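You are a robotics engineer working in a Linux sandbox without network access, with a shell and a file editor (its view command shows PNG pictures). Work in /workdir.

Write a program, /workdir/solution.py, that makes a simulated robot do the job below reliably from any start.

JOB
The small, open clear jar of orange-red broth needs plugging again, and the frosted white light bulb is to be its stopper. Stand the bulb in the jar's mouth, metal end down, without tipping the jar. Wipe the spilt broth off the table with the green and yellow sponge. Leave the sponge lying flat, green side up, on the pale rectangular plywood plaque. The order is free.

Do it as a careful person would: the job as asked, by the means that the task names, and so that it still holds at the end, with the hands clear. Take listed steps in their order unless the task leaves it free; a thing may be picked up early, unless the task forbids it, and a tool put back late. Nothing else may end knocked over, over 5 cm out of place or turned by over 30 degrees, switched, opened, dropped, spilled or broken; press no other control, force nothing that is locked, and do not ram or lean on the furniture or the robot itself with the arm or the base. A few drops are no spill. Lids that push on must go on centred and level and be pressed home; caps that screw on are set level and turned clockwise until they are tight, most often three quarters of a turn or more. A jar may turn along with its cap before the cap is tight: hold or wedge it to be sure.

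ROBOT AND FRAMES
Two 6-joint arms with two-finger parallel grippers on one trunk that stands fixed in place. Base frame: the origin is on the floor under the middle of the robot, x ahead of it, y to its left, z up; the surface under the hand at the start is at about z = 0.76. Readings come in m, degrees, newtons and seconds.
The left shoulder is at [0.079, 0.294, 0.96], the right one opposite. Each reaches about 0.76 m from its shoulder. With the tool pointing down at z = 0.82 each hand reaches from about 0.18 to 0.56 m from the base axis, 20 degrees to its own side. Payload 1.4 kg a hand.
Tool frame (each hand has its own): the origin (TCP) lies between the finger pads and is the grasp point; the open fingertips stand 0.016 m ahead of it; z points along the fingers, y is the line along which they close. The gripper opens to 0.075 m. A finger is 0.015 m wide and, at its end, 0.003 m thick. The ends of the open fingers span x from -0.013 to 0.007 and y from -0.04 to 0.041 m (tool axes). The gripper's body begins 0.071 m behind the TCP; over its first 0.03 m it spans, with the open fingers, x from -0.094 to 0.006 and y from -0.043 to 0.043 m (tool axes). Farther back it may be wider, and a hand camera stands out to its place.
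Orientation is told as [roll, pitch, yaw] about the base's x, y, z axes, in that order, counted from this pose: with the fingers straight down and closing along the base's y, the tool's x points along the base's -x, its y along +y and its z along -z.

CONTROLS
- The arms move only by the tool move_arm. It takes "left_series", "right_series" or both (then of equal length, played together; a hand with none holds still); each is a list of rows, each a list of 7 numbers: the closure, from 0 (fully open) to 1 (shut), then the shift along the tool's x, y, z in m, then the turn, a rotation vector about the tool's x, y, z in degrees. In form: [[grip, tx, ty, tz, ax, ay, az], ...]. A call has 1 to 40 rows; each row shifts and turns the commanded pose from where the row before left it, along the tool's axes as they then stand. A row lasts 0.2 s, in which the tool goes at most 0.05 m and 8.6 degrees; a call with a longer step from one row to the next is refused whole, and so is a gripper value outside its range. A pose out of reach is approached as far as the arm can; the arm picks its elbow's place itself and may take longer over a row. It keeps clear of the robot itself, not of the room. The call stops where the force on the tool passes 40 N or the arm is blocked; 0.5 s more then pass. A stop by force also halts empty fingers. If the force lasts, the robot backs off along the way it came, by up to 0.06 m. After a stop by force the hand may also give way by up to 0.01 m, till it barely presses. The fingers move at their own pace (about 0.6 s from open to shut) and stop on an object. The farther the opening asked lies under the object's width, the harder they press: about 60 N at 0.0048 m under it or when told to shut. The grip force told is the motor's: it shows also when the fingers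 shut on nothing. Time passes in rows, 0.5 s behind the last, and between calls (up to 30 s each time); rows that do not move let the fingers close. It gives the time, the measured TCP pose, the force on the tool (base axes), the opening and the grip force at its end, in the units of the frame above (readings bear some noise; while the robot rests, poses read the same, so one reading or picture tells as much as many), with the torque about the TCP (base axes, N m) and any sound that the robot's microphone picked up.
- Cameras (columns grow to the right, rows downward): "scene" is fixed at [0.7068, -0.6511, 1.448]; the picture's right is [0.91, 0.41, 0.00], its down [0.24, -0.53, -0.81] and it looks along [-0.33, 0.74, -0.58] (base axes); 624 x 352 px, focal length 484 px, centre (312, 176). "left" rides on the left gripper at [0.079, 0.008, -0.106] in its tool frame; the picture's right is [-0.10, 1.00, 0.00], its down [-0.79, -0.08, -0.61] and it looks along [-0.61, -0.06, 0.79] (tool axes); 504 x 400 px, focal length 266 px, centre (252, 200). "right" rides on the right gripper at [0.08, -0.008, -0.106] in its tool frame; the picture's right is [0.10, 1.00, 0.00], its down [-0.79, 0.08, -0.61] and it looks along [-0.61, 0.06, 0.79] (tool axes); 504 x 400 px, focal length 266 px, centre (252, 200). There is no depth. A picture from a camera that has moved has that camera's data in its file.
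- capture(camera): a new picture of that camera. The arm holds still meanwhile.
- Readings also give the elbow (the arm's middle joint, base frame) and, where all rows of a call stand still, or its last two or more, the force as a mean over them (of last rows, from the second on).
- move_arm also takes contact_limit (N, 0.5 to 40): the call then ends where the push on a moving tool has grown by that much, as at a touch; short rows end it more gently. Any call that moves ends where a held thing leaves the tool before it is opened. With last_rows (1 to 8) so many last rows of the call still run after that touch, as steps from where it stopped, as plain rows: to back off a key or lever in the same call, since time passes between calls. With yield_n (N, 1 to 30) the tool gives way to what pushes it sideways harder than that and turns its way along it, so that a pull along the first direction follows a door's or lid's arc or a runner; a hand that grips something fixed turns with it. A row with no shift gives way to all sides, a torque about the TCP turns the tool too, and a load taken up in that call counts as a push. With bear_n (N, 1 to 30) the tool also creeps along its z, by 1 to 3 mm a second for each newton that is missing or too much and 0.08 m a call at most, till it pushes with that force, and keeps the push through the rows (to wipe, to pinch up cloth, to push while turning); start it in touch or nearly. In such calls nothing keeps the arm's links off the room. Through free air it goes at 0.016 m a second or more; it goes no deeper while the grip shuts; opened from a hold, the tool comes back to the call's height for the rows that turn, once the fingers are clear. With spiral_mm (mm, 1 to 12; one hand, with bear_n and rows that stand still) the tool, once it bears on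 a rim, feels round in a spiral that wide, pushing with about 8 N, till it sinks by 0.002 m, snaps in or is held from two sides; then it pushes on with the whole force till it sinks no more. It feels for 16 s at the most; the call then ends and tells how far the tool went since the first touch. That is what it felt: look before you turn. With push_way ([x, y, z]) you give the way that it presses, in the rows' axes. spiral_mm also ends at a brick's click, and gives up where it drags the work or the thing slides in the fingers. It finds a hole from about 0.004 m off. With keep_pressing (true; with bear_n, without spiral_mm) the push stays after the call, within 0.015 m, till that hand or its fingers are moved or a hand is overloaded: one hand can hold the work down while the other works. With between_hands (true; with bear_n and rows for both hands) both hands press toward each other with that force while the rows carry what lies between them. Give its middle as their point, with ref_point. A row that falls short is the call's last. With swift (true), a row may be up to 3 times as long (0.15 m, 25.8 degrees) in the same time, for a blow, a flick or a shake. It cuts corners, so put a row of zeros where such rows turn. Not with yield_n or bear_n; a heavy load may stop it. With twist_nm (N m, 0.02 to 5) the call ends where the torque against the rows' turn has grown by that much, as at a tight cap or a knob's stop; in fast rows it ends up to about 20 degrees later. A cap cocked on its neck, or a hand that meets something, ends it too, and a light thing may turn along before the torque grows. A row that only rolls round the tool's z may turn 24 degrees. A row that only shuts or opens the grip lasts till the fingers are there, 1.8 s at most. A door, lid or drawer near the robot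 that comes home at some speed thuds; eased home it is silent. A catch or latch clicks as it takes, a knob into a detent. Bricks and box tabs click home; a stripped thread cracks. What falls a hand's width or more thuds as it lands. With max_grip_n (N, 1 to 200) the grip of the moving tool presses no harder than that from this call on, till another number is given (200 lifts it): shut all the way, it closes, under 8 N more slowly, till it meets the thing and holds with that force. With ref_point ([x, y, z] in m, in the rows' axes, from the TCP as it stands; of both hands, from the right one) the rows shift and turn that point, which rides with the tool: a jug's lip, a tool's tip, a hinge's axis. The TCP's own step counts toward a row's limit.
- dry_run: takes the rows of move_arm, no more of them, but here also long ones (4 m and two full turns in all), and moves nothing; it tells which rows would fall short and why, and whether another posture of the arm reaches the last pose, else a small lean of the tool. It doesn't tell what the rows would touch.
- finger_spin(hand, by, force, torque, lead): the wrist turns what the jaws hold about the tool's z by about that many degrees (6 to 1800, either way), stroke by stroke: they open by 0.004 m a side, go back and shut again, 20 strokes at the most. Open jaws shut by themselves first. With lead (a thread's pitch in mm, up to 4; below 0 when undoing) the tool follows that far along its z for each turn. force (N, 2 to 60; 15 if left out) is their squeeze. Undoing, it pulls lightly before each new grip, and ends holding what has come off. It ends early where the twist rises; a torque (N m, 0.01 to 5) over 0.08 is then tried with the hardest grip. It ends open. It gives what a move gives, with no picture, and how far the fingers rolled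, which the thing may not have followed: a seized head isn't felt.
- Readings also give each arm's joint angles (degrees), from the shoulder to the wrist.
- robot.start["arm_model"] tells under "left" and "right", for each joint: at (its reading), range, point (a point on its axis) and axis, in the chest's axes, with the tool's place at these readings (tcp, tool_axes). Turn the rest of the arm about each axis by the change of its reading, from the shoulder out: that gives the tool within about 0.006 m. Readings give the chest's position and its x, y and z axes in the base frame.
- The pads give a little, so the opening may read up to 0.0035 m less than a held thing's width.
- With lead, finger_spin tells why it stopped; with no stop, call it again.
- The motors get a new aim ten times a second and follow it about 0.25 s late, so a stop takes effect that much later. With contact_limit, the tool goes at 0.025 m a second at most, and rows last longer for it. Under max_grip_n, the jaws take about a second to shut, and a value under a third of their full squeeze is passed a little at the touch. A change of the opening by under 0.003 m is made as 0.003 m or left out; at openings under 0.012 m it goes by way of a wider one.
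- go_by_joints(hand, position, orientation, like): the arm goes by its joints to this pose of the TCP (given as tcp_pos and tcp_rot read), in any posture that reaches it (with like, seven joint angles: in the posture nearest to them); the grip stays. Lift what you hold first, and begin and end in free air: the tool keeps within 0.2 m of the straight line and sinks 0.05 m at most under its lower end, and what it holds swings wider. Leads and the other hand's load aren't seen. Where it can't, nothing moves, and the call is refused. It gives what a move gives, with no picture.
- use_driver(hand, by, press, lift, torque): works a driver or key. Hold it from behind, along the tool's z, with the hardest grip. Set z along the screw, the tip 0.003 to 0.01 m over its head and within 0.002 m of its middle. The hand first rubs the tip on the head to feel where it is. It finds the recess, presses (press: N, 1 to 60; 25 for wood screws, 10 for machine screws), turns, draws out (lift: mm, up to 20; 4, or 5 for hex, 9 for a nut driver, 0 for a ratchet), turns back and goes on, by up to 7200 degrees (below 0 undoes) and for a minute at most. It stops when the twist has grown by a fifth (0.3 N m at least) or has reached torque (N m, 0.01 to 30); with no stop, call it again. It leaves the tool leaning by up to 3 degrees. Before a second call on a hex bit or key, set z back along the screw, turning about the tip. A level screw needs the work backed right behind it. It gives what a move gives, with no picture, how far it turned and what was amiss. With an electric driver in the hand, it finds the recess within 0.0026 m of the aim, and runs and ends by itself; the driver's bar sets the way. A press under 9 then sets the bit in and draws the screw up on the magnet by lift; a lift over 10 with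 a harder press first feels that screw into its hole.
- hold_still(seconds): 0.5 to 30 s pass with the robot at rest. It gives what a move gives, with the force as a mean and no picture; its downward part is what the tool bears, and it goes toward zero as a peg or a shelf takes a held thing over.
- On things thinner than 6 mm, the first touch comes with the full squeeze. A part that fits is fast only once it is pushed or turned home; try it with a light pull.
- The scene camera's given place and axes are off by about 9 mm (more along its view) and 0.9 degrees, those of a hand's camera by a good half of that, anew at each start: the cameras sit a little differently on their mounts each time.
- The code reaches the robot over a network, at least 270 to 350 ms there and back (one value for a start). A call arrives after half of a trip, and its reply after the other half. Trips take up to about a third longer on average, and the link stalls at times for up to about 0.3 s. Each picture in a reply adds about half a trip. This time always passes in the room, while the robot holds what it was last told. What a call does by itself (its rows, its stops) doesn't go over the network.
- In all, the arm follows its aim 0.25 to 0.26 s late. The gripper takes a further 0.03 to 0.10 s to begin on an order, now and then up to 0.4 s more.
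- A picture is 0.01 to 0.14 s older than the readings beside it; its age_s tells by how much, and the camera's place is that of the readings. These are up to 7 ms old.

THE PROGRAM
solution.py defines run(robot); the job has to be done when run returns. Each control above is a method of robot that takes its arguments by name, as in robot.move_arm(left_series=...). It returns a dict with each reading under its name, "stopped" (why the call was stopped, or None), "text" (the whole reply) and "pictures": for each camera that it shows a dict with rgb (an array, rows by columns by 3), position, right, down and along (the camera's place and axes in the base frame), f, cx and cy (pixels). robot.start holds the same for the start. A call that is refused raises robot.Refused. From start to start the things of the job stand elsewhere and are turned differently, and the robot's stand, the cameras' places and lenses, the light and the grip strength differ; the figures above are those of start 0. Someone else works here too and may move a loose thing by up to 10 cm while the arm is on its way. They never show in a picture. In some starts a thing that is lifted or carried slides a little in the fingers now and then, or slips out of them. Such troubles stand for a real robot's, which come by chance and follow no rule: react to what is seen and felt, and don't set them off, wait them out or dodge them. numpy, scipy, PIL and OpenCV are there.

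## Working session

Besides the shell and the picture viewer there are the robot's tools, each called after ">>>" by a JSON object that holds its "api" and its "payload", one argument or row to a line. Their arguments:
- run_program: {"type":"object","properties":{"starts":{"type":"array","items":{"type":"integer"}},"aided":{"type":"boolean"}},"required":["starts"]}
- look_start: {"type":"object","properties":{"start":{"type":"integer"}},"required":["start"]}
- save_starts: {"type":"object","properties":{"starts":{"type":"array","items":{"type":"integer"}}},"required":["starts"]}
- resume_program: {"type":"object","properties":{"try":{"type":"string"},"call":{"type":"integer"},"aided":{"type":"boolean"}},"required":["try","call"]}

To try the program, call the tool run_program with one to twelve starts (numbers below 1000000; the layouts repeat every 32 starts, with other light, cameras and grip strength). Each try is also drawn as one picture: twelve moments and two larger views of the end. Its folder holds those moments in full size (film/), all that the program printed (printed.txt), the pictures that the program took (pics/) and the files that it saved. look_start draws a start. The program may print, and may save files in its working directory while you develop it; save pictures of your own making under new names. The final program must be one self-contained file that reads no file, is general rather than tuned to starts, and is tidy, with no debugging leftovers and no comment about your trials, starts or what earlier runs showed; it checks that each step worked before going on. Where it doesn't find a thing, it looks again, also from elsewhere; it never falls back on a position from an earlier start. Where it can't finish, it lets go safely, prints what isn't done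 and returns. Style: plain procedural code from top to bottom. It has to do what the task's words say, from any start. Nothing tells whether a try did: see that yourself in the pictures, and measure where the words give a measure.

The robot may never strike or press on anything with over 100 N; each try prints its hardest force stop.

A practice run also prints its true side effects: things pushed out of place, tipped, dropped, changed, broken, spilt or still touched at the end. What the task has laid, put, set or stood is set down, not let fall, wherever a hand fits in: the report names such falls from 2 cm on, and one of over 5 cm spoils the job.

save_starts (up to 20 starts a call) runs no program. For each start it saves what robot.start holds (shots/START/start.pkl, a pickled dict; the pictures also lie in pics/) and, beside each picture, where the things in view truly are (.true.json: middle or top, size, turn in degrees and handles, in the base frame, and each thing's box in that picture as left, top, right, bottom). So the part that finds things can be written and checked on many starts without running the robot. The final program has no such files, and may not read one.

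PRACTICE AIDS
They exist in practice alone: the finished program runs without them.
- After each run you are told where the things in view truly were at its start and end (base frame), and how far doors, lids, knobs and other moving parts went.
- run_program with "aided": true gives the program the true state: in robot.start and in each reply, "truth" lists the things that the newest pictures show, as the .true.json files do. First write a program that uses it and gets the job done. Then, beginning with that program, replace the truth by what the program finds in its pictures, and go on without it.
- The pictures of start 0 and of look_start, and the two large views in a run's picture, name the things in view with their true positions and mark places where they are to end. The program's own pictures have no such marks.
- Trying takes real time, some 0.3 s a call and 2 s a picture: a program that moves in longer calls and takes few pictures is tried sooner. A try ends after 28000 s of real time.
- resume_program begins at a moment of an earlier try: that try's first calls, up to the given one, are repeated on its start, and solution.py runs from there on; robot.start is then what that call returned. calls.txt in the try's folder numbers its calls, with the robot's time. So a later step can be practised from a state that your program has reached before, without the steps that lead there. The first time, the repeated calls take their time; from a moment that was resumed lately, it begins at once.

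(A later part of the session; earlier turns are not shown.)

View /workdir/pics/v.png

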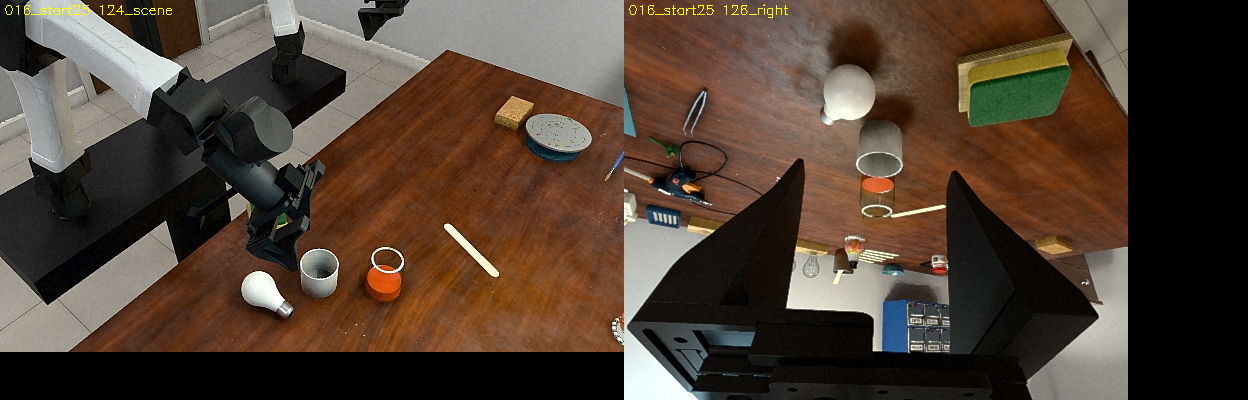

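```bash
cd /workdir && wc -l dev/parts/*.py && cat dev/parts/1_head.py
```

```text
  232 dev/parts/1_head.py
  469 dev/parts/2_see.py
  214 dev/parts/3_move.py
  374 dev/parts/4_job.py
 1289 total
"""Stand the bulb in the jar, wipe up the spilt broth, lay the sponge on the plaque.

The things are found by fitting their outlines to the pictures.  As their sizes
are known, the same fits tell how far the cameras and the joints are from their
readings, so the hands are steered by where they truly are.

A pose is [x, y, z, yaw, tilt, roll] in metres and degrees.  A tool with no
angles points straight down; tilt swings its fingers out toward its yaw.
"""

import cv2
import numpy as np
from scipy.linalg import block_diag
from scipy.spatial.transform import Rotation

HANDS = ("left", "right")
TABLE = 0.76
WORK_AREA = ((0.16, 0.84), (-0.42, 0.50))
UP = np.array([0.0, 0.0, 1.0])
POINTING_DOWN = np.diag([-1.0, 1.0, -1.0, 1.0])

# Sizes of the things.  The origin of a flat thing is the middle of its top, the
# jar's the middle of the white ring round its neck, the bulb's that of its globe.
SPONGE_SIZE = (0.092, 0.062, 0.032)
SPONGE_GREEN = 0.005
PLAQUE_SIZE = (0.110, 0.075, 0.012)
STICK_SIZE = (0.150, 0.018, 0.002)
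RING_RADIUS, RING_HEIGHT = 0.0258, 0.0827
JAR_RADIUS, JAR_HEIGHT, BROTH_HEIGHT = 0.033, 0.098, 0.028
GLOBE_RADIUS, BULB_LENGTH = 0.030, 0.076
CUP_RADIUS, CUP_HEIGHT = 0.034, 0.060
SEATED = 0.021  # from the jar's mouth up to the globe's middle
METAL_BEGINS = -0.050  # on the bulb's axis, along which NECK gives its radius
NECK = np.array([[-0.047, 0.0135], [-0.044, 0.0140], [-0.040, 0.0148], [-0.036, 0.0158],
                 [-0.032, 0.0172], [-0.028, 0.0188], [-0.024, 0.0210], [-0.020, 0.0233]])

# The outline of an open finger's end as its hand's camera sees it (tool frame).
FINGER_OUTLINE = np.array([
    [0.007, 0.0526, -0.0315], [0.007, 0.0448, -0.0131], [0.007, 0.0401, 0.0137],
    [0.007, 0.0375, 0.0133], [-0.0046, 0.0375, 0.0141], [-0.0259, 0.0375, -0.0129]])

# The open gripper and its camera as balls: x outward, y, z toward the wrist, radius.
FINGER_BALLS = np.array([
    [0.003, 0.038, -0.009, 0.007], [0.008, 0.040, 0.008, 0.012], [0.010, 0.043, 0.030, 0.015],
    [0.040, 0.042, 0.038, 0.015], [0.012, 0.048, 0.060, 0.018], [0.072, 0.048, 0.062, 0.018],
    [0.018, 0.022, 0.095, 0.028], [0.070, 0.022, 0.095, 0.028]])
CAMERA_BALLS = np.array([[-0.082, 0, 0.108, 0.023], [-0.045, 0, 0.115, 0.012],
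                         [-0.010, 0, 0.125, 0.012]])
GRIPPER = np.vstack([CAMERA_BALLS, FINGER_BALLS, FINGER_BALLS * [1, -1, 1, 1],
                     [0.044, 0, 0.150, 0.050]])
CROSSBAR_FRONT, CROSSBAR_TOP = 0.163, 0.850  # of the robot's body
AMPLE = 0.025  # room (m) beyond which more is of no use
OVER_ALL = TABLE + 0.135  # a height that clears whatever may be put in the way

# For each hand: poses from which it looks over the table, and one out of the way.
VIEWS = {"left": np.array([[0.33, 0.18, 0.98, -25, 20, 0], [0.40, 0.12, 0.96, -40, 30, 0],
                           [0.34, 0.26, 0.93, -10, 20, 0], [0.30, 0.05, 0.99, -45, 15, 0],
                           [0.24, 0.30, 0.99, 0, 5, 0], [0.46, 0.22, 0.97, -60, 35, 0]]),
         "right": np.array([[0.30, -0.22, 0.98, 30, 25, 0], [0.42, -0.24, 0.95, 50, 40, 0],
                            [0.32, -0.10, 0.97, 10, 30, 0], [0.26, -0.28, 0.99, 10, 5, 0],
                            [0.48, -0.28, 0.98, 75, 35, 0], [0.36, -0.05, 0.99, 35, 25, 0]])}
PARKED = {"left": np.array([0.26, 0.42, 0.99, 10, 10, 0]),
          "right": np.array([0.25, -0.45, 0.99, -25, 10, 0])}

SPONGE_GRIP_DEPTH = 0.008  # of the tool's origin under the sponge's top
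SPONGE_CLOSURE = 0.5
SPONGE_BULGE = 0.007  # how much lower than its size tells a squeezed sponge hangs
WIPING_FORCE = 2.5
WIPING_STRETCH = 0.008  # how far the soft arm gives outward as it presses on the table
BULB_GRIP_HEIGHT = 0.004  # of the tool's origin over the globe's middle, to clear the cup
BULB_GRIP_FORCE = 20.0

# Where each error lies in the vector of calibration errors.
ERRORS = {"scene": slice(0, 6),
          ("left", "joints"): slice(6, 12), ("left", "mount"): slice(12, 18),
          ("left", "play"): slice(18, 24),
          ("right", "joints"): slice(24, 30), ("right", "mount"): slice(30, 36),
          ("right", "play"): slice(36, 42)}
PLAY = np.array([0.0015] * 3 + [0.005] * 3)


class Unfinished(Exception):
    """A step of the job could not be done."""


class Setback(Exception):
    """A step went wrong and is to be begun again."""


# ---------------------------------------------------------------- geometry

def wrap(angle, period=360.0):
    return (angle + period / 2) % period - period / 2


def heading(yaw):
    yaw = np.radians(yaw)
    return np.stack([np.cos(yaw), np.sin(yaw), np.zeros_like(yaw)], -1)


def unit(vectors):
    return vectors / np.maximum(np.linalg.norm(vectors, axis=-1, keepdims=True), 1e-9)


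def assemble(rotation, position):
    """4x4 frames from rotation matrices and positions."""
    frames = np.zeros(np.shape(position)[:-1] + (4, 4))
    frames[..., :3, :3], frames[..., :3, 3], frames[..., 3, 3] = rotation, position, 1
    return frames


def euler(order, angles):
    """Rotation matrices for angles in radians, of any leading shape."""
    flat = Rotation.from_euler(order, np.reshape(angles, (-1, len(order))))
    return flat.as_matrix().reshape(np.shape(angles)[:-1] + (3, 3))


def frame_of(pose):
    pose = np.asarray(pose, float)
    return assemble(euler("ZYX", np.radians(pose[..., 3:] * [1, -1, 1])), pose[..., :3])


def pose_of(frame):
    rotation = Rotation.from_matrix(frame[..., :3, :3].reshape(-1, 3, 3))
    angles = rotation.as_euler("ZYX", degrees=True).reshape(frame.shape[:-2] + (3,))
    return np.concatenate([frame[..., :3, 3], angles * [1, -1, 1]], -1)


def nudge(error):
    """The frame for a small shift (m) and rotation vector (radians)."""
    return assemble(cv2.Rodrigues(np.array(error[3:], float))[0], error[:3])


def carry(frames, points):
    """Points (n, 3) of a body, for each of its frames (..., 4, 4)."""
    return points @ np.swapaxes(frames[..., :3, :3], -1, -2) + frames[..., None, :3, 3]


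def grid(*axes):
    return np.stack(np.meshgrid(*axes, indexing="ij"), -1).reshape(-1, len(axes))


# ---------------------------------------------------------------- the arms

def read_arm(start, hand):
    """Link lengths and joint ranges, from the robot's model of the arm."""
    model = start["arm_model"][hand]
    points = np.array(model["point"]) + start["chest position"]
    tool = assemble(np.transpose(model["tool_axes"]),
                    np.add(model["tcp"], start["chest position"]))
    axes = np.array(model["axis"])
    along = np.linalg.lstsq(np.stack([axes[5], -axes[6]], 1), points[6] - points[5], rcond=None)
    wrist = points[5] + along[0][0] * axes[5]
    arm = {"base": np.append(points[0, :2], points[1, 2]),
           "shoulder": np.linalg.norm((points[1] - points[0])[:2]),
           "links": np.linalg.norm(np.diff([*points[[1, 3, 4]], wrist], axis=0), axis=1),
           "wrist": tool[:3, :3].T @ (wrist - tool[:3, 3])}
    used = [0, 1, 3, 4, 5, 6]
    ranges = np.radians(np.array(model["range"])[used])
    limits = ranges + (joints_for(arm, tool)[0] - np.radians(model["at"])[used])[:, None]
    for joint in (0, 4, 5):
        limits[joint] = np.array([-0.5, 0.5]) * np.ptp(ranges[joint])
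    arm["limits"] = limits
    return arm


def tool_at(arm, joints):
    """The tool's frame for joints: swivel, three bends, wrist swing, wrist roll."""
    leans = np.cumsum(joints[..., 1:4], -1)
    out, height = arm["shoulder"] + np.sin(leans) @ arm["links"], np.cos(leans) @ arm["links"]
    swivel = joints[..., 0]
    wrist = arm["base"] + np.stack([out * np.cos(swivel), out * np.sin(swivel), height], -1)
    rotation = euler("Z", joints[..., :1]) @ euler(
        "YXZ", np.concatenate([leans[..., 2:], joints[..., 4:]], -1))
    return assemble(rotation, wrist - rotation @ arm["wrist"])


def joints_for(arm, tool):
    """The joints for tool frames, and the reach (m) that is left to spare."""
    wrist = tool[..., :3, 3] + tool[..., :3, :3] @ arm["wrist"] - arm["base"]
    swivel = np.arctan2(wrist[..., 1], wrist[..., 0])
    m = euler("Z", -swivel[..., None]) @ tool[..., :3, :3]
    lean = np.arctan2(m[..., 0, 2], m[..., 2, 2]) % (2 * np.pi)
    swing = -np.arcsin(np.clip(m[..., 1, 2], -1, 1))
    roll = np.arctan2(m[..., 1, 0], m[..., 1, 1])
    upper, fore, last = arm["links"]
    out = np.hypot(wrist[..., 0], wrist[..., 1]) - arm["shoulder"] - last * np.sin(lean)
    height = wrist[..., 2] - last * np.cos(lean)
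    span = np.hypot(out, height)
    elbow = np.arccos(np.clip((span**2 - upper**2 - fore**2) / (2 * upper * fore), -1, 1))
    shoulder = np.arctan2(out, height) - np.arctan2(fore * np.sin(elbow),
                                                    upper + fore * np.cos(elbow))
    joints = np.stack([swivel, shoulder, elbow, lean - shoulder - elbow, swing, roll], -1)
    return joints, upper + fore - span


def read_tool(reply, hand):
    rotation = euler("xyz", np.radians(reply[hand + "_tcp_rot"]))
    return assemble(rotation, reply[hand + "_tcp_pos"]) @ POINTING_DOWN


def true_tool(arm, joints, errors, hand):
    return tool_at(arm, joints + errors[ERRORS[hand, "joints"]]) @ nudge(
        errors[ERRORS[hand, "play"]])


def joint_error_spread(arm, joints):
    """The joints' errors turn the tool by degrees but shift it by millimetres only."""
    tool = tool_at(arm, joints)
    steps = np.linalg.inv(tool) @ tool_at(arm, joints + 1e-4 * np.eye(6))
    effect = np.hstack([steps[:, :3, 3], Rotation.from_matrix(steps[:, :3, :3]).as_rotvec()])
    cause = np.linalg.inv(effect.T / 1e-4) * ([0.006] * 3 + [0.05] * 3)
    return cause @ cause.T + 0.008**2 * np.eye(6)


def new_world(robot):
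    """All that the program knows: the robot, its errors and the things."""
    world = {"robot": robot, "reply": robot.start, "arms": {}, "mounts": {}, "things": {},
             "errors": np.zeros(42), "aligned": set(), "grip": dict.fromkeys(HANDS, 0.0),
             "held": dict.fromkeys(HANDS), "spill": None, "wet area": None,
             "bulb lifted": False}
    spreads = [np.diag(np.square([0.005, 0.005, 0.009] + [0.01] * 3))]
    for hand in HANDS:
        arm = world["arms"][hand] = read_arm(robot.start, hand)
        tool = read_tool(robot.start, hand)
        world["mounts"][hand] = np.linalg.inv(tool) @ given_camera(robot.start["pictures"][hand])
        spreads += [joint_error_spread(arm, joints_for(arm, tool)[0]),
                    np.diag(np.square([0.004, 0.004, 0.006] + [0.006] * 3)), np.diag(PLAY**2)]
    world["spread"] = block_diag(*spreads)
    return world
```

```bash
cd /workdir && cat dev/parts/2_see.py
```

```text
# ---------------------------------------------------------------- pictures

def given_camera(picture):
    axes = np.stack([picture["right"], picture["down"], picture["along"]], 1)
    return assemble(Rotation.from_matrix(axes).as_matrix(), picture["position"])


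def ramp(values, low, high):
    return np.clip((values - low) / (high - low), 0, 1)


def colour_maps(rgb):
    """Soft masks of the things' colours, and smooth maps in which edges are measured."""
    smooth = cv2.GaussianBlur(rgb.astype(np.float32), (0, 0), 0.7) + 1
    r, g, b = cv2.split(smooth)
    redness = cv2.GaussianBlur(r - 1.7 * g + 0.7 * b, (0, 0), 0.8)
    wood = (g < 0.7 * r) & (b < g) & (r > 40)
    wood_redness = np.median(redness[wood]) if wood.sum() > 500 else 30.0
    neutral = ramp(g / r, 0.70, 0.82) * ramp(g / r, 1.30, 1.18)
    bright = neutral * ramp(b / g, 0.50, 0.66) * ramp(g, 60, 110)
    over_glare = cv2.morphologyEx(g, cv2.MORPH_TOPHAT, np.ones((45, 45), np.uint8))
    return {"green": ramp((g - np.maximum(r, b)) / (g + 10), 0.03, 0.14),
            "pale": neutral * ramp(b / g, 0.42, 0.54) * ramp(b / g, 0.93, 0.84) * ramp(g, 70, 110),
            "white": neutral * ramp(b / g, 0.76, 0.86) * ramp(g, 45, 80),
            "bright": bright, "narrow": bright * ramp(over_glare, 35, 65),
            "red": ramp(redness / wood_redness, 1.4, 2.0),
            "redness": redness / wood_redness,
            "table": ((g < 0.95 * r) & (r > 35)).astype(np.float32),
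            "dark": -100 * np.log(np.maximum(r, g) + 20),
            "grey": ramp((b + 8) / (r + 8), 0.55, 0.72),
            "light": g, "blue": b, "greenness": g - r, "colour": smooth}


def make_shot(world, camera, picture):
    shot = {"camera": camera, "given": given_camera(picture), "maps": colour_maps(picture["rgb"]),
            "f": picture["f"], "centre": np.array([picture["cx"], picture["cy"]]) - 0.5}
    if camera in HANDS:
        tool = shot["given"] @ np.linalg.inv(world["mounts"][camera])
        shot["joints"] = joints_for(world["arms"][camera], tool)[0]
    return shot


def take_shot(world, camera):
    return make_shot(world, camera, world["robot"].capture(camera=camera)["pictures"][camera])


def true_mount(world, hand, errors):
    return world["mounts"][hand] @ nudge(errors[ERRORS[hand, "mount"]])


def true_camera(world, shot, errors):
    name = shot["camera"]
    if name == "scene":
        return shot["given"] @ nudge(errors[ERRORS["scene"]])
    return true_tool(world["arms"][name], shot["joints"], errors, name) @ true_mount(
        world, name, errors)


def project(shot, camera, points):
    """Pixels of points, and the pixels per metre there."""
    local = (points - camera[:3, 3]) @ camera[:3, :3]
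    scale = shot["f"] / np.maximum(local[..., 2:], 0.01)
    return local[..., :2] * scale + shot["centre"], scale


def sample(image, pixels):
    """The image's values at pixels; NaN outside it."""
    flat = pixels.reshape(-1, 2).astype(np.float32)
    padded = np.vstack([flat, np.zeros((-len(flat) % 1000, 2), np.float32)]).reshape(-1, 1000, 2)
    values = cv2.remap(image, padded, None, cv2.INTER_LINEAR, borderValue=[np.nan] * 3)
    return values.reshape(-1, *image.shape[2:])[:len(flat)].reshape(pixels.shape[:-1] + image.shape[2:])


# ---------------------------------------------------------------- outlines
# An outline is a row of short strokes (n, 2, 3) that run anticlockwise round
# the thing as the camera sees it.

def strokes_along(corners, counts, margin):
    """Strokes on the lines between corners, which keep a margin (m) from them."""
    strokes = []
    for a, b, count in zip(corners[:-1], corners[1:], counts):
        way, length = unit(b - a), np.linalg.norm(b - a)
        gap = min(margin, length / 4)
        middles = a + np.linspace(gap, length - gap, count)[:, None] * way
        strokes.append(np.stack([middles - 0.0005 * way, middles + 0.0005 * way], 1))
    return np.concatenate(strokes)


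def rectangle(size, counts, margin):
    corners = np.array([[1, -1, 0], [1, 1, 0], [-1, 1, 0], [-1, -1, 0], [1, -1, 0]])
    return strokes_along(corners * size / 2, counts * 2, margin)


def arc(radius, first, last, count):
    return radius * heading(np.linspace(first, last, count)[:, None] + [-1.0, 1.0])


SHAPES = {"sponge": rectangle(SPONGE_SIZE, (7, 10), 0.011),
          "plaque": rectangle(PLAQUE_SIZE, (7, 10), 0.005),
          "stick": rectangle(STICK_SIZE, (3, 9), 0.008),
          "jar": arc(RING_RADIUS, 0, 348, 30),
          "bulb": arc(GLOBE_RADIUS, -80, 80, 28)}
FINGER = strokes_along(FINGER_OUTLINE, (6, 10, 3, 5, 10), 0.003)
FINGERS = np.concatenate([FINGER, FINGER[:, ::-1] * [1, -1, 1]])

# For each thing: the mask of its colour, and the map that falls at its edge.
LOOKS = {"sponge": ("green", "greenness"), "plaque": ("pale", "light"),
         "stick": ("narrow", "light"), "jar": ("bright", "light"), "bulb": ("white", "blue"),
         "whole bulb": ("grey", "colour"), "fingers": ("dark", "dark")}


def neck_outline(frames, eye):
    """The two sides of a bulb's neck, and the line where its metal end begins."""
    toward, up = (eye - frames[..., :3, 3])[..., None, :], frames[..., None, :3, 2]
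    side = unit(np.cross(toward, up))
    front = np.cross(up, side)
    height, radius = NECK.T[..., None]
    flare = np.gradient(NECK[:, 1], NECK[:, 0])[:, None]
    cosine = ((radius + flare * (np.sum(toward * up, -1, keepdims=True) - height))
              / np.sum(toward * front, -1, keepdims=True)).clip(-1, 1)
    parts = []
    for sign in (1, -1):
        outward = cosine * front + sign * np.sqrt(1 - cosine**2) * side
        parts.append((height * up + radius * outward, -sign * (up + flare * outward)))
    cosine, sine, _ = heading(np.linspace(-45, 45, 6)).T[..., None]
    parts.append((METAL_BEGINS * up + radius[0] * (cosine * front + sine * side),
                  sine * front - cosine * side))
    strokes = [np.stack([middles - 0.0005 * ways, middles + 0.0005 * ways], -2) for middles, ways in parts]
    return np.concatenate(strokes, -3) + frames[..., None, None, :3, 3]


def outline(name, frames, eye):
    """The outlines (..., n, 2, 3) of a thing at these frames, seen from the eye."""
    if name == "whole bulb":
        return np.concatenate([outline("bulb", frames, eye), neck_outline(frames, eye)], -3)
    shape = SHAPES[name]
    if name == "bulb":
        toward = eye - frames[..., :3, 3]
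        distance = np.linalg.norm(toward, axis=-1, keepdims=True)
        side = unit(np.cross(toward, frames[..., :3, 2]))
        axes = np.stack([np.cross(side, toward / distance), side, toward / distance], -1)
        near = np.minimum(GLOBE_RADIUS / distance, 0.9)
        frames = assemble(axes * np.sqrt(1 - near**2)[..., None],
                          frames[..., :3, 3] + toward * near**2)
    strokes = carry(frames, shape.reshape(-1, 3)).reshape(frames.shape[:-2] + shape.shape)
    if name == "sponge":
        up = frames[..., None, :3, 2]
        outward = np.cross(strokes[..., 1, :] - strokes[..., 0, :], up)
        side_shows = np.sum(outward * (eye - strokes[..., 0, :]), -1, keepdims=True) > 0
        strokes = strokes - (side_shows * up * SPONGE_GREEN)[..., None, :]
    return strokes


def draw(shot, camera, strokes):
    """The strokes' middles and outward normals in the picture, and its scale there."""
    pixels, scale = project(shot, camera, strokes)
    way = unit(pixels[..., 1, :] - pixels[..., 0, :])
    return pixels.mean(-2), way[..., ::-1] * [-1, 1], scale[..., 0, :]


def agreement(shot, camera, name, strokes, slack):
    """For each outline, the share of it that has the thing's colour inside only."""
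    middles, normals, scale = draw(shot, camera, strokes)
    mask = shot["maps"][LOOKS[name][0]]
    step = normals * np.maximum(slack * scale, 1.8)
    if name == "jar":
        step = normals * (max(slack, 0.004) * scale + 1.2)
        inside = np.fmax.reduce([sample(mask, middles + k * step) for k in (-0.35, 0, 0.35)])
        outside = (sample(mask, middles + step) + sample(mask, middles - step)) / 2
    elif name == "whole bulb":
        colour = shot["maps"]["colour"]
        change = np.linalg.norm(sample(colour, middles - step) - sample(colour, middles + step), axis=-1)
        inside, outside = sample(mask, middles - step) * ramp(change, 10, 60), 0
    else:
        inside, outside = sample(mask, middles - step), sample(mask, middles + step)
    return np.nan_to_num(inside - outside).clip(-0.3, 1).mean(-1)


def rate_poses(shot, camera, name, poses, slack):
    """How well a thing at each of these poses fits the picture, from 0 to 1."""
    score = agreement(shot, camera, name, outline(name, frame_of(poses), camera[:3, 3]), slack)
    if name == "jar":
        broth = poses[:, :3] - UP * (RING_HEIGHT - BROTH_HEIGHT)
        red = sample(shot["maps"]["red"], project(shot, camera, broth)[0])
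        score = score * (0.6 + 0.4 * np.nan_to_num(red, nan=0.7))
    return score


def resting_z(world, name, places):
    """The height of a thing's origin where it rests at these places."""
    def within(other, distance):
        return other in things and np.linalg.norm(places - things[other][:2], axis=-1) < distance

    things = world["things"]
    if name == "sponge":
        z = SPONGE_SIZE[2] + PLAQUE_SIZE[2] * within("plaque", 0.045)
    elif name == "bulb":
        z = BULB_LENGTH + 0.004
        if world["bulb lifted"]:
            z = np.where(within("cup", 0.03), z, GLOBE_RADIUS)
            z = np.where(within("jar", 0.025), JAR_HEIGHT + SEATED, z)
    else:
        z = {"plaque": PLAQUE_SIZE[2], "stick": STICK_SIZE[2], "jar": RING_HEIGHT}[name]
    return np.full(places.shape[:-1], TABLE) + z


def search(world, shot, camera, name, expected):
    """Where in the work area a resting thing is in the picture, and how sure that is.

    A thing that is partly hidden is believed only near its expected pose.
    """
    def rate(poses, slack):
        near = 0 if expected is None else np.linalg.norm((poses - expected)[:, :3], axis=1) < 0.02
        return rate_poses(shot, camera, name, poses, slack) + 0.3 * near

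    is_round = name in ("jar", "bulb")
    step = 0.003 if is_round else 0.007
    places = grid(*[np.arange(*limits, step) for limits in WORK_AREA])
    places = np.column_stack([places, resting_z(world, name, places)])
    probes = places[:, None] + (SHAPES[name][::6, 0] if name == "jar" else np.zeros((1, 3)))
    colour = sample(shot["maps"][LOOKS[name][0]], project(shot, camera, probes)[0])
    places = np.pad(places[np.nan_to_num(colour).mean(1) > 0.35], ((0, 0), (0, 3)))
    if not len(places):
        return None, 0.0
    yaws = [0] if is_round else np.arange(0, 180, 6 if name == "stick" else 12)
    poses = (places[:, None] + np.outer(yaws, np.eye(6)[3])).reshape(-1, 6)
    scores = np.concatenate([rate(part, step) for part in np.array_split(poses, 1 + len(poses) // 4000)])
    shifts = np.linspace(-step, step, 7)
    around = grid(shifts, shifts, [0], [0] if is_round else np.arange(-8, 9, 2), [0], [0])
    poses = (poses[np.argsort(scores)[-4:], None] + around).reshape(-1, 6)
    scores = rate(poses, 0.003)
    return poses[scores.argmax()], scores.max()


def home_in(rate, spread):
    """The unknowns that rate best, sought by ever finer random tries round zero."""
    chance, best = np.random.default_rng(0), np.zeros((1, len(spread)))
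    for size, slack in ((1.0, 0.012), (0.5, 0.008), (0.25, 0.005), (0.12, 0.003)):
        tries = best[:, None] + size * np.array(spread) * chance.normal(
            size=(len(best), 2400 // len(best), len(spread)))
        tries = np.vstack([best, *tries])
        best = tries[np.argsort(rate(tries, slack) - 0.01 * np.sum((tries / spread)**2, 1))[-12:]]
    return best[-1]


def find_edges(shot, name, middles, normals, scale, reach):
    """How far (px) the picture's edge lies outside each stroke; NaN where none is near."""
    width = max(1.0, 0.002 * float(np.median(scale))) if name == "jar" else 0.8
    taps = np.arange(-round(10 * width), round(10 * width) + 1) / (4 * width)
    kernel = np.exp(-taps**2 / 2) * (1 - taps**2 if name == "jar" else -taps)
    kernel -= kernel.mean()
    offsets = np.arange(-4 * reach - len(taps) // 2, 4 * reach + len(taps) // 2 + 1) / 4
    profiles = sample(shot["maps"][LOOKS[name][1]],
                      middles[:, None] + offsets[:, None] * normals[:, None])
    windows = np.lib.stride_tricks.sliding_window_view(profiles, len(taps), axis=1)
    strength = np.nan_to_num(windows @ kernel) * 2 / np.abs(kernel).sum()
    if strength.ndim == 3:
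        strength = np.linalg.norm(strength, axis=2)
    best = strength.argmax(1)
    found = (strength.max(1) > 10) & (best > 0) & (best < 8 * reach)
    return np.where(found, best / 4 - reach, np.nan)


def fit_outlines(drawings, guess, spread, reaches, first=None):
    """Adjust unknowns, known to within a covariance, till their outlines lie on the edges.

    drawings(unknowns) lists (shot, name, drawn outline).  Returns the unknowns,
    their new covariance and for each outline the share of it that was met.
    """
    def middles_of(unknowns):
        return np.concatenate([drawn[0] for _, _, drawn in drawings(unknowns)])

    prior = np.linalg.inv(spread)
    unknowns = np.array(guess if first is None else first, float)
    steps = np.diag(np.sqrt(np.diag(spread)) * 1e-3)
    for reach in reaches:
        now = drawings(unknowns)
        middles, normals = (np.concatenate([drawn[k] for _, _, drawn in now]) for k in (0, 1))
        parts = [find_edges(shot, name, *drawn, reach) for shot, name, drawn in now]
        gaps = np.concatenate(parts)
        if reach != 3:
            slopes = np.stack([np.sum((middles_of(unknowns + step) - middles) * normals, 1)
                               / step.sum() for step in steps], 1)
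        change = np.zeros(len(unknowns))
        for _ in range(6):
            left = gaps - slopes @ change
            weights = np.nan_to_num(1 / (1 + (left / max(0.6, reach / 3))**2)**2)
            information = prior + slopes.T @ (weights[:, None] * slopes)
            change = np.linalg.solve(information, prior @ (guess - unknowns)
                                     + slopes.T @ (weights * np.nan_to_num(gaps)))
        unknowns = unknowns + change
    met = np.abs(np.nan_to_num(gaps - slopes @ change, nan=9.0)) < 1.0
    shares = [part.mean() for part in np.split(met, np.cumsum([len(p) for p in parts])[:-1])]
    return unknowns, np.linalg.inv(information), shares


# ---------------------------------------------------------------- calibration

def calibrate_mount(world, shot):
    """Find how a hand's camera sits on its mount, from the open fingers in its picture."""
    hand = shot["camera"]
    mount, part = world["mounts"][hand], ERRORS[hand, "mount"]
    shifts = grid(*[np.arange(-0.016, 0.0161, 0.002)] * 3)
    middles, normals, _ = draw(shot, mount, FINGERS - (shifts @ mount[:3, :3].T)[:, None, None])
    dark = shot["maps"]["dark"]
    contrast = sample(dark, middles - 3 * normals) - sample(dark, middles + 3 * normals)
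    first = np.append(shifts[np.nan_to_num(contrast).clip(-10, 40).mean(1).argmax()], [0, 0, 0])
    error, spread, (share,) = fit_outlines(
        lambda error: [(shot, "fingers", draw(shot, mount @ nudge(error), FINGERS))],
        np.zeros(6), world["spread"][part, part], (4, 2, 2), first)
    if share > 0.5:
        world["errors"][part], world["spread"][part, part] = error, spread
    return share > 0.5


def align(world, shot, poses):
    """The play in a hand's joints that lays things at these poses on its picture."""
    hand, errors = shot["camera"], world["errors"]
    tool = true_tool(world["arms"][hand], shot["joints"], errors, hand)
    camera = true_camera(world, shot, errors)
    outlines = {name: outline(name, frame_of(pose), camera[:3, 3]) for name, pose in poses.items()}

    def rate(plays, slack):
        back = tool @ np.linalg.inv(tool @ assemble(
            Rotation.from_rotvec(plays[:, 3:]).as_matrix(), plays[:, :3]))
        return sum(agreement(shot, camera, name, carry(back, strokes.reshape(-1, 3)).reshape(
            -1, *strokes.shape), slack).clip(0)**2 for name, strokes in outlines.items())

    return home_in(rate, [0.008] * 3 + [0.015 if hand in world["aligned"] else 0.06] * 3)


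def refine(world, sightings, poses, first_errors):
    """Fit the things' poses and the calibration together to the pictures that show them.

    sightings lists (shot, name).  Returns the poses, the errors, their
    covariance, and for each sighting the share of the outline that was met.
    """
    shots = {shot["camera"]: shot for shot, _ in sightings}
    names = sorted({name for _, name in sightings})
    count = len(world["errors"])

    def poses_in(unknowns):
        shifts = unknowns[count:].reshape(-1, 4)
        return {name: poses[name] + np.append(shift, [0, 0]) for name, shift in zip(names, shifts)}

    def drawings(unknowns):
        cameras = {name: true_camera(world, shot, unknowns) for name, shot in shots.items()}
        frames = dict(zip(names, frame_of(list(poses_in(unknowns).values()))))
        return [(shot, name, draw(shot, cameras[shot["camera"]], outline(
            name, frames[name], cameras[shot["camera"]][:3, 3]))) for shot, name in sightings]

    loose = [0.03, 0.03, 0.0005, 6.0] * len(names)
    unknowns, spread, shares = fit_outlines(
        drawings, np.pad(world["errors"], (0, len(loose))),
        block_diag(world["spread"], np.diag(np.square(loose))),
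        (8, 6, 4, 3, 2, 2), np.pad(first_errors, (0, len(loose))))
    return poses_in(unknowns), unknowns[:count], spread[:count, :count], shares


def recalibrate(world, scene, errors, spread):
    """Take on a new calibration; what is known of the table keeps its place in the scene picture."""
    old, new = (true_camera(world, scene, each) for each in (world["errors"], errors))
    for places in (*world["things"].values(), world["spill"], world["wet area"]):
        if places is not None:
            rays = (places[..., :3] - old[:3, 3]) @ old[:3, :3] @ new[:3, :3].T
            places[..., :3] = new[:3, 3] + rays * (places[..., 2:3] - new[2, 3]) / rays[..., 2:]
    world["errors"], world["spread"] = errors, spread


def read_shots(world, shots):
    """Find the things that stand in these pictures: the scene's first, then a hand's.

    Each shot gets the names of what it shows; all of them are returned.
    """
    held = [thing["name"] for thing in world["held"].values() if thing]
    names = [name for name in SHAPES if name not in held]
    expected = {name: world["things"][name] for name in names if name in world["things"]}
    errors, finds, sightings = world["errors"].copy(), {}, []
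    for shot in shots:
        shot["shows"] = set()
        if shot["camera"] in HANDS:
            play = ERRORS[shot["camera"], "play"]
            world["errors"][play], world["spread"][play, :], world["spread"][:, play] = 0, 0, 0
            world["spread"][play, play] = np.diag(PLAY**2)
            errors[play] = align(world, shot, expected) if expected else 0
        camera = true_camera(world, shot, errors)
        for name in names:
            pose, score = search(world, shot, camera, name, expected.get(name))
            if score < 0.72:
                continue
            if name in finds and np.linalg.norm((pose - expected[name])[:3]) > 0.02:
                if score < finds[name]:
                    continue
                sightings = [sighting for sighting in sightings if sighting[1] != name]
            sightings.append((shot, name))
            expected[name], finds[name] = pose, score
    while sightings:
        poses, fitted, spread, shares = refine(world, sightings, expected, errors)
        if min(shares) >= 0.4:
            recalibrate(world, shots[0], fitted, spread)
            world["things"].update(poses)
            break
        del sightings[int(np.argmin(shares))]
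    for shot, name in sightings:
        shot["shows"].add(name)
    if "bulb" in world["things"] and not world["bulb lifted"]:
        world["things"]["cup"] = world["things"]["bulb"].copy()
    if len(shots) > 1 and len(shots[0]["shows"] & shots[1]["shows"]) > 1:
        world["aligned"].add(shots[1]["camera"])
    return {name for _, name in sightings}


def fit_held_bulb(world, shot):
    """How the bulb lies in the hand that took this picture, and the share of it that was met."""
    hand = shot["camera"]
    camera = POINTING_DOWN @ true_mount(world, hand, world["errors"])
    offset = world["held"][hand]["offset"]

    def offsets(slides):
        turns = Rotation.from_rotvec(slides[..., 3:]).as_matrix()
        return assemble(turns @ offset[:3, :3], offset[:3, 3] + slides[..., :3])

    def strokes(slides):
        return outline("whole bulb", offsets(slides), camera[:3, 3])

    spread = np.array([0.006, 0.001, 0.006, 0.05, 0.15, 0.05])
    found = home_in(lambda slides, slack: agreement(
        shot, camera, "whole bulb", strokes(slides), slack / 2), spread)
    fits = [fit_outlines(lambda slide: [(shot, "whole bulb", draw(shot, camera, strokes(slide)))],
                         np.zeros(6), np.diag(spread**2), (5, 4, 3, 2, 2), first)
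            for first in (np.zeros(6), found)]
    slide, _, (share,) = max(fits, key=lambda fit: fit[2][0])
    return offsets(slide), share


# ---------------------------------------------------------------- the spill

def hidden_by_jar(world, eye, points):
    """Whether the broth in the jar stands between the eye and points of the table."""
    if "jar" not in world["things"]:
        return np.zeros(len(points), bool)
    shares = np.linspace(0, BROTH_HEIGHT + 0.015, 8) / (eye[2] - TABLE)
    sights = points[:, None] + shares[:, None] * (eye - points)[:, None]
    distances = np.linalg.norm((sights - world["things"]["jar"][:3])[..., :2], axis=-1)
    return distances.min(1) < JAR_RADIUS + 0.008


def redness_of_table(world, shot, points):
    """How red points of the table are beside its wood; NaN where they don't show."""
    camera = true_camera(world, shot, world["errors"])
    pixels = project(shot, camera, points)[0]
    shows = (sample(shot["maps"]["table"], pixels) > 0.5) & ~hidden_by_jar(
        world, camera[:3, 3], points)
    return np.where(shows, sample(shot["maps"]["redness"], pixels), np.nan)


def find_spill(world, shots):
    """Points of the largest puddle that these pictures show, or None."""
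    axes = [np.arange(*limits, 0.002) for limits in WORK_AREA]
    points = grid(*axes, [TABLE])
    maps = np.array([redness_of_table(world, shot, points) for shot in shots])
    redness = np.nansum(maps, 0) / np.isfinite(maps).sum(0).clip(1)
    wet = (redness > 1.5).reshape(len(axes[0]), -1).astype(np.uint8)
    wet = cv2.morphologyEx(wet, cv2.MORPH_OPEN, np.ones((3, 3), np.uint8))
    wet = cv2.morphologyEx(wet, cv2.MORPH_CLOSE, np.ones((5, 5), np.uint8))
    count, labels, stats, _ = cv2.connectedComponentsWithStats(wet)
    if count < 2 or stats[1:, cv2.CC_STAT_AREA].max() < 150:
        return None
    return points[labels.ravel() == 1 + stats[1:, cv2.CC_STAT_AREA].argmax()]
```

```bash
cd /workdir && cat dev/parts/3_move.py
```

```text
# ---------------------------------------------------------------- moving

def hand_frame(world, hand):
    """Where the hand truly is, as a frame whose angles are those of a pose."""
    arm = world["arms"][hand]
    joints = joints_for(arm, read_tool(world["reply"], hand))[0]
    return true_tool(arm, joints, world["errors"], hand) @ POINTING_DOWN


def hand_pose(world, hand):
    return pose_of(hand_frame(world, hand))


def joints_to_read(world, hand, frames):
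    """What the joints read when the hand truly is at these frames, and the spare reach."""
    errors = world["errors"]
    tools = frames @ POINTING_DOWN @ np.linalg.inv(nudge(errors[ERRORS[hand, "play"]]))
    joints, spare = joints_for(world["arms"][hand], tools)
    return joints - errors[ERRORS[hand, "joints"]], spare


def between(poses, stride):
    """Poses on straight lines through these, at most a stride (m) or 6 degrees apart."""
    path = [np.array(poses[0], float)]
    for pose in poses[1:]:
        change = pose - path[-1]
        count = max(np.linalg.norm(change[:3]) / stride, np.abs(change[3:]).sum() / 6, 1)
        path += list(path[-1] + np.linspace(0, 1, int(np.ceil(count)) + 1)[1:, None] * change)


def feels_held(world, hand):
    """Whether the fingers' width and force fit the thing that the hand should hold."""
    width, force = (world["reply"][hand + key] for key in ("_gripper_width", "_finger_force"))
    if world["held"][hand]["name"] == "bulb":
        return width > 0.02 and force > 4
    return force > 1.5


def send(world, hand, rows, **options):
    """Play rows of shifts and turns at the hand's present closure; says if all were played."""
    rows = [[world["grip"][hand], *map(float, row)] for row in rows]
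    for first in range(0, len(rows), 40):
        world["reply"] = world["robot"].move_arm(
            **{hand + "_series": rows[first:first + 40]}, **options)
        stopped = world["reply"]["stopped"]
        if stopped and "left the tool" not in stopped:
            raise Setback(stopped)
        if world["held"][hand] and not feels_held(world, hand):
            raise Setback(f"the {world['held'][hand]['name']} slipped out of the hand")
        if "out of reach" in world["reply"]["text"]:
            raise Setback("the arm cannot go there")
        if stopped:
            return False
    return True


def glide(world, hand, poses, stride=0.03, **options):
    """Move the hand through poses.  A soft thing that eases in the grip only delays it."""
    path = between([hand_pose(world, hand), *poses], stride)
    for _ in range(4):
        tools = tool_at(world["arms"][hand], joints_to_read(world, hand, frame_of(path))[0])
        steps = np.linalg.inv(tools[:-1]) @ tools[1:]
        turns = Rotation.from_matrix(steps[:, :3, :3]).as_rotvec(degrees=True)
        if send(world, hand, [*np.hstack([steps[:, :3, 3], turns]), np.zeros(6)], **options):
            return
        pose = hand_pose(world, hand)
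        reached = np.linalg.norm((path - pose) * [1, 1, 1, 0.002, 0.002, 0.002], axis=1).argmin()
        path = between([pose, *path[min(reached + 1, len(path) - 1):]], stride)
    raise Setback("the hand keeps being stopped")


def settle(world, hand, pose, tolerance=0.003):
    """Make up for the sag and friction of the soft joints."""
    for _ in range(4):
        miss = pose - hand_pose(world, hand)
        if np.linalg.norm(miss[:3]) < tolerance and np.abs(miss[3:]).max() < 2:
            return
        glide(world, hand, [pose], 0.01)


def creep(world, hand, pose, stride=0.008):
    """Go straight to a pose in short stretches, each of which corrects the one before."""
    for stop in between([hand_pose(world, hand), pose], 0.022)[1:]:
        glide(world, hand, [stop], stride)
    settle(world, hand, pose)


def set_grip(world, hand, closure, **options):
    world["grip"][hand] = closure
    send(world, hand, np.zeros((3, 6)), **options)
    return world["reply"][hand + "_gripper_width"]


# ---------------------------------------------------------------- planning

def shifted(poses, up=0.0, back=0.0, aside=0.0):
    """Poses moved up, back against their yaw, and to their left."""
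    poses = np.array(poses, float)
    yaw = poses[..., 3]
    poses[..., :3] += up * UP - back * heading(yaw) + aside * heading(yaw + 90)
    return poses


def bearing(world, hand, place):
    """The yaw of a place as seen from an arm's base."""
    x, y = place[:2] - world["arms"][hand]["base"][:2]
    return np.degrees(np.arctan2(y, x))


def posts_of(name, pose):
    """A thing as upright cylinders: x, y, radius, top."""
    x, y, z = pose[:3]
    if name == "jar":
        return [[x, y, JAR_RADIUS, TABLE + JAR_HEIGHT]]
    if name == "cup":
        return [[x, y, CUP_RADIUS, TABLE + CUP_HEIGHT]]
    if name == "bulb":
        return [[x, y, GLOBE_RADIUS, z + GLOBE_RADIUS]]
    half, count, radius = {"sponge": (0.022, 3, 0.035), "plaque": (0.026, 3, 0.043),
                           "stick": (0.068, 15, -0.005)}[name]
    return [[*(pose[:3] + along * heading(pose[3]))[:2], radius, z]
            for along in np.linspace(-half, half, count)]


def balls_of(held):
    """The gripper and what it holds as balls, in the hand's frame."""
    if not held:
        return GRIPPER
    if held["name"] == "sponge":
        sole = np.pad(SHAPES["sponge"][:, 0] - UP * SPONGE_SIZE[2], ((0, 0), (0, 1)))
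        balls = np.vstack([sole, grid([-0.03, 0, 0.03], [-0.016, 0, 0.016], [-0.014], [0.017])])
    else:
        balls = np.array([[0, 0, 0, GLOBE_RADIUS], [0, 0, -0.035, 0.017], [0, 0, -0.064, 0.014]])
    return np.vstack([GRIPPER, np.hstack([carry(held["offset"], balls[:, :3]), balls[:, 3:]])])


def room(world, hand, poses, held=None, ignore=()):
    """How much room (m) is left at poses: to the things, and to the arm's own limits."""
    frames = frame_of(poses)
    joints, spare = joints_to_read(world, hand, frames)
    limits = world["arms"][hand]["limits"]
    leeway = np.minimum(joints - limits[:, 0], limits[:, 1] - joints).min(-1)
    least = np.minimum(spare, 0.12 * leeway)
    balls = balls_of(held)
    x, _, z = np.moveaxis(carry(tool_at(world["arms"][hand], joints) @ POINTING_DOWN, balls[:, :3]), -1, 0)
    gaps = np.minimum(x, np.maximum(x - CROSSBAR_FRONT, z - CROSSBAR_TOP))
    least = np.minimum(least, (gaps - balls[:, 3]).min(-1))
    centres = carry(frames, balls[:, :3])[..., None, :]
    for name, pose in world["things"].items():
        if name not in ignore and not (held and name == held["name"]):
            posts = np.array(posts_of(name, pose))
            aside = np.linalg.norm(centres[..., :2] - posts[:, :2], axis=-1) - posts[:, 2]
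            above = centres[..., 2] - posts[:, 3]
            gaps = np.hypot(aside.clip(0), above.clip(0)) + np.maximum(aside, above).clip(None, 0)
            least = np.minimum(least, (gaps - balls[:, 3:]).min((-2, -1)))
    return least


def choose(world, hand, poses, stations, costs, held=None, ignore=()):
    """The best of these poses and its merit: the room round it less its cost (m).

    stations lists shifts (up, back) from the pose at which the hand has to fit too.
    """
    least = np.min([room(world, hand, shifted(poses, *station), held, ignore)
                    for station in [(0, 0), *stations]], 0).clip(None, AMPLE)
    merits = least - costs - 0.1 * (least < 0.004)
    return poses[merits.argmax()], merits.max()


def share_in_view(world, hand, poses, points):
    """For each pose, the share of these points that the hand's camera sees past the hand."""
    camera = POINTING_DOWN @ true_mount(world, hand, world["errors"])
    balls = balls_of(world["held"][hand])[len(CAMERA_BALLS):]
    centres = carry(np.linalg.inv(camera), balls[:, :3])
    widths = np.arcsin(balls[:, 3].clip(0.012) / np.linalg.norm(centres, axis=1))
    rays = unit(carry(np.linalg.inv(frame_of(poses) @ camera), points))
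    in_picture = np.all(np.abs(rays[..., :2]) < rays[..., 2:] * [0.88, 0.69], -1)
    return np.mean(in_picture & np.all(rays @ unit(centres).T < np.cos(widths), -1), -1)


def choose_view(world, hand, pose, points):
    """A pose near this one, with room round it, from which the hand's camera sees the points."""
    options = grid([0.07, 0.1, 0.13, 0.16], np.arange(-0.03, 0.16, 0.03),
                   np.arange(-0.12, 0.13, 0.03), [-25, 0, 25])
    poses = shifted(np.tile(pose, (len(options), 1)), *options.T[:3, :, None])
    poses[:, 3] += options[:, 3]
    costs = (0.05 * (1 - share_in_view(world, hand, poses, points))
             + 0.05 * np.linalg.norm(options[:, :3], axis=1) + 0.00005 * np.abs(options[:, 3]))
    return choose(world, hand, poses, [(-0.01, 0)], costs, world["held"][hand])[0]


def travel(world, hand, goal):
    """Go to a pose by the best of several ways up, across and down."""
    start, held = hand_pose(world, hand), world["held"][hand]
    balls, base = balls_of(held), world["arms"][hand]["base"]

    def over(pose, height, drawn_in):
        inward = unit((base - pose[:3]) * [1, 1, 0])
        return pose + np.append(drawn_in * inward + UP * max(0, height - pose[2]), np.zeros(3))

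    def cost(route):
        path = between([start, *route], 0.015)
        steps = np.diff(path[:, :3], axis=0)
        lowest = (carry(frame_of(path), balls[:, :3])[..., 2] - balls[:, 3]).min(1)
        low_way = np.linalg.norm(steps[:, :2], axis=1) @ ramp(lowest[1:], OVER_ALL, OVER_ALL - 0.05)
        tight = (1 - room(world, hand, path, held) / AMPLE).clip(0)
        return np.sum(tight**2) + np.linalg.norm(steps, axis=1).sum() + 2.5 * low_way

    routes = [[goal]] + [[over(start, height, first), over(goal, height, last), goal]
                         for height, first, last in grid(np.arange(0.85, 1.02, 0.03), *[[0, 0.06]] * 2)]
    glide(world, hand, min(routes, key=cost), 0.02 if held else 0.03)
```

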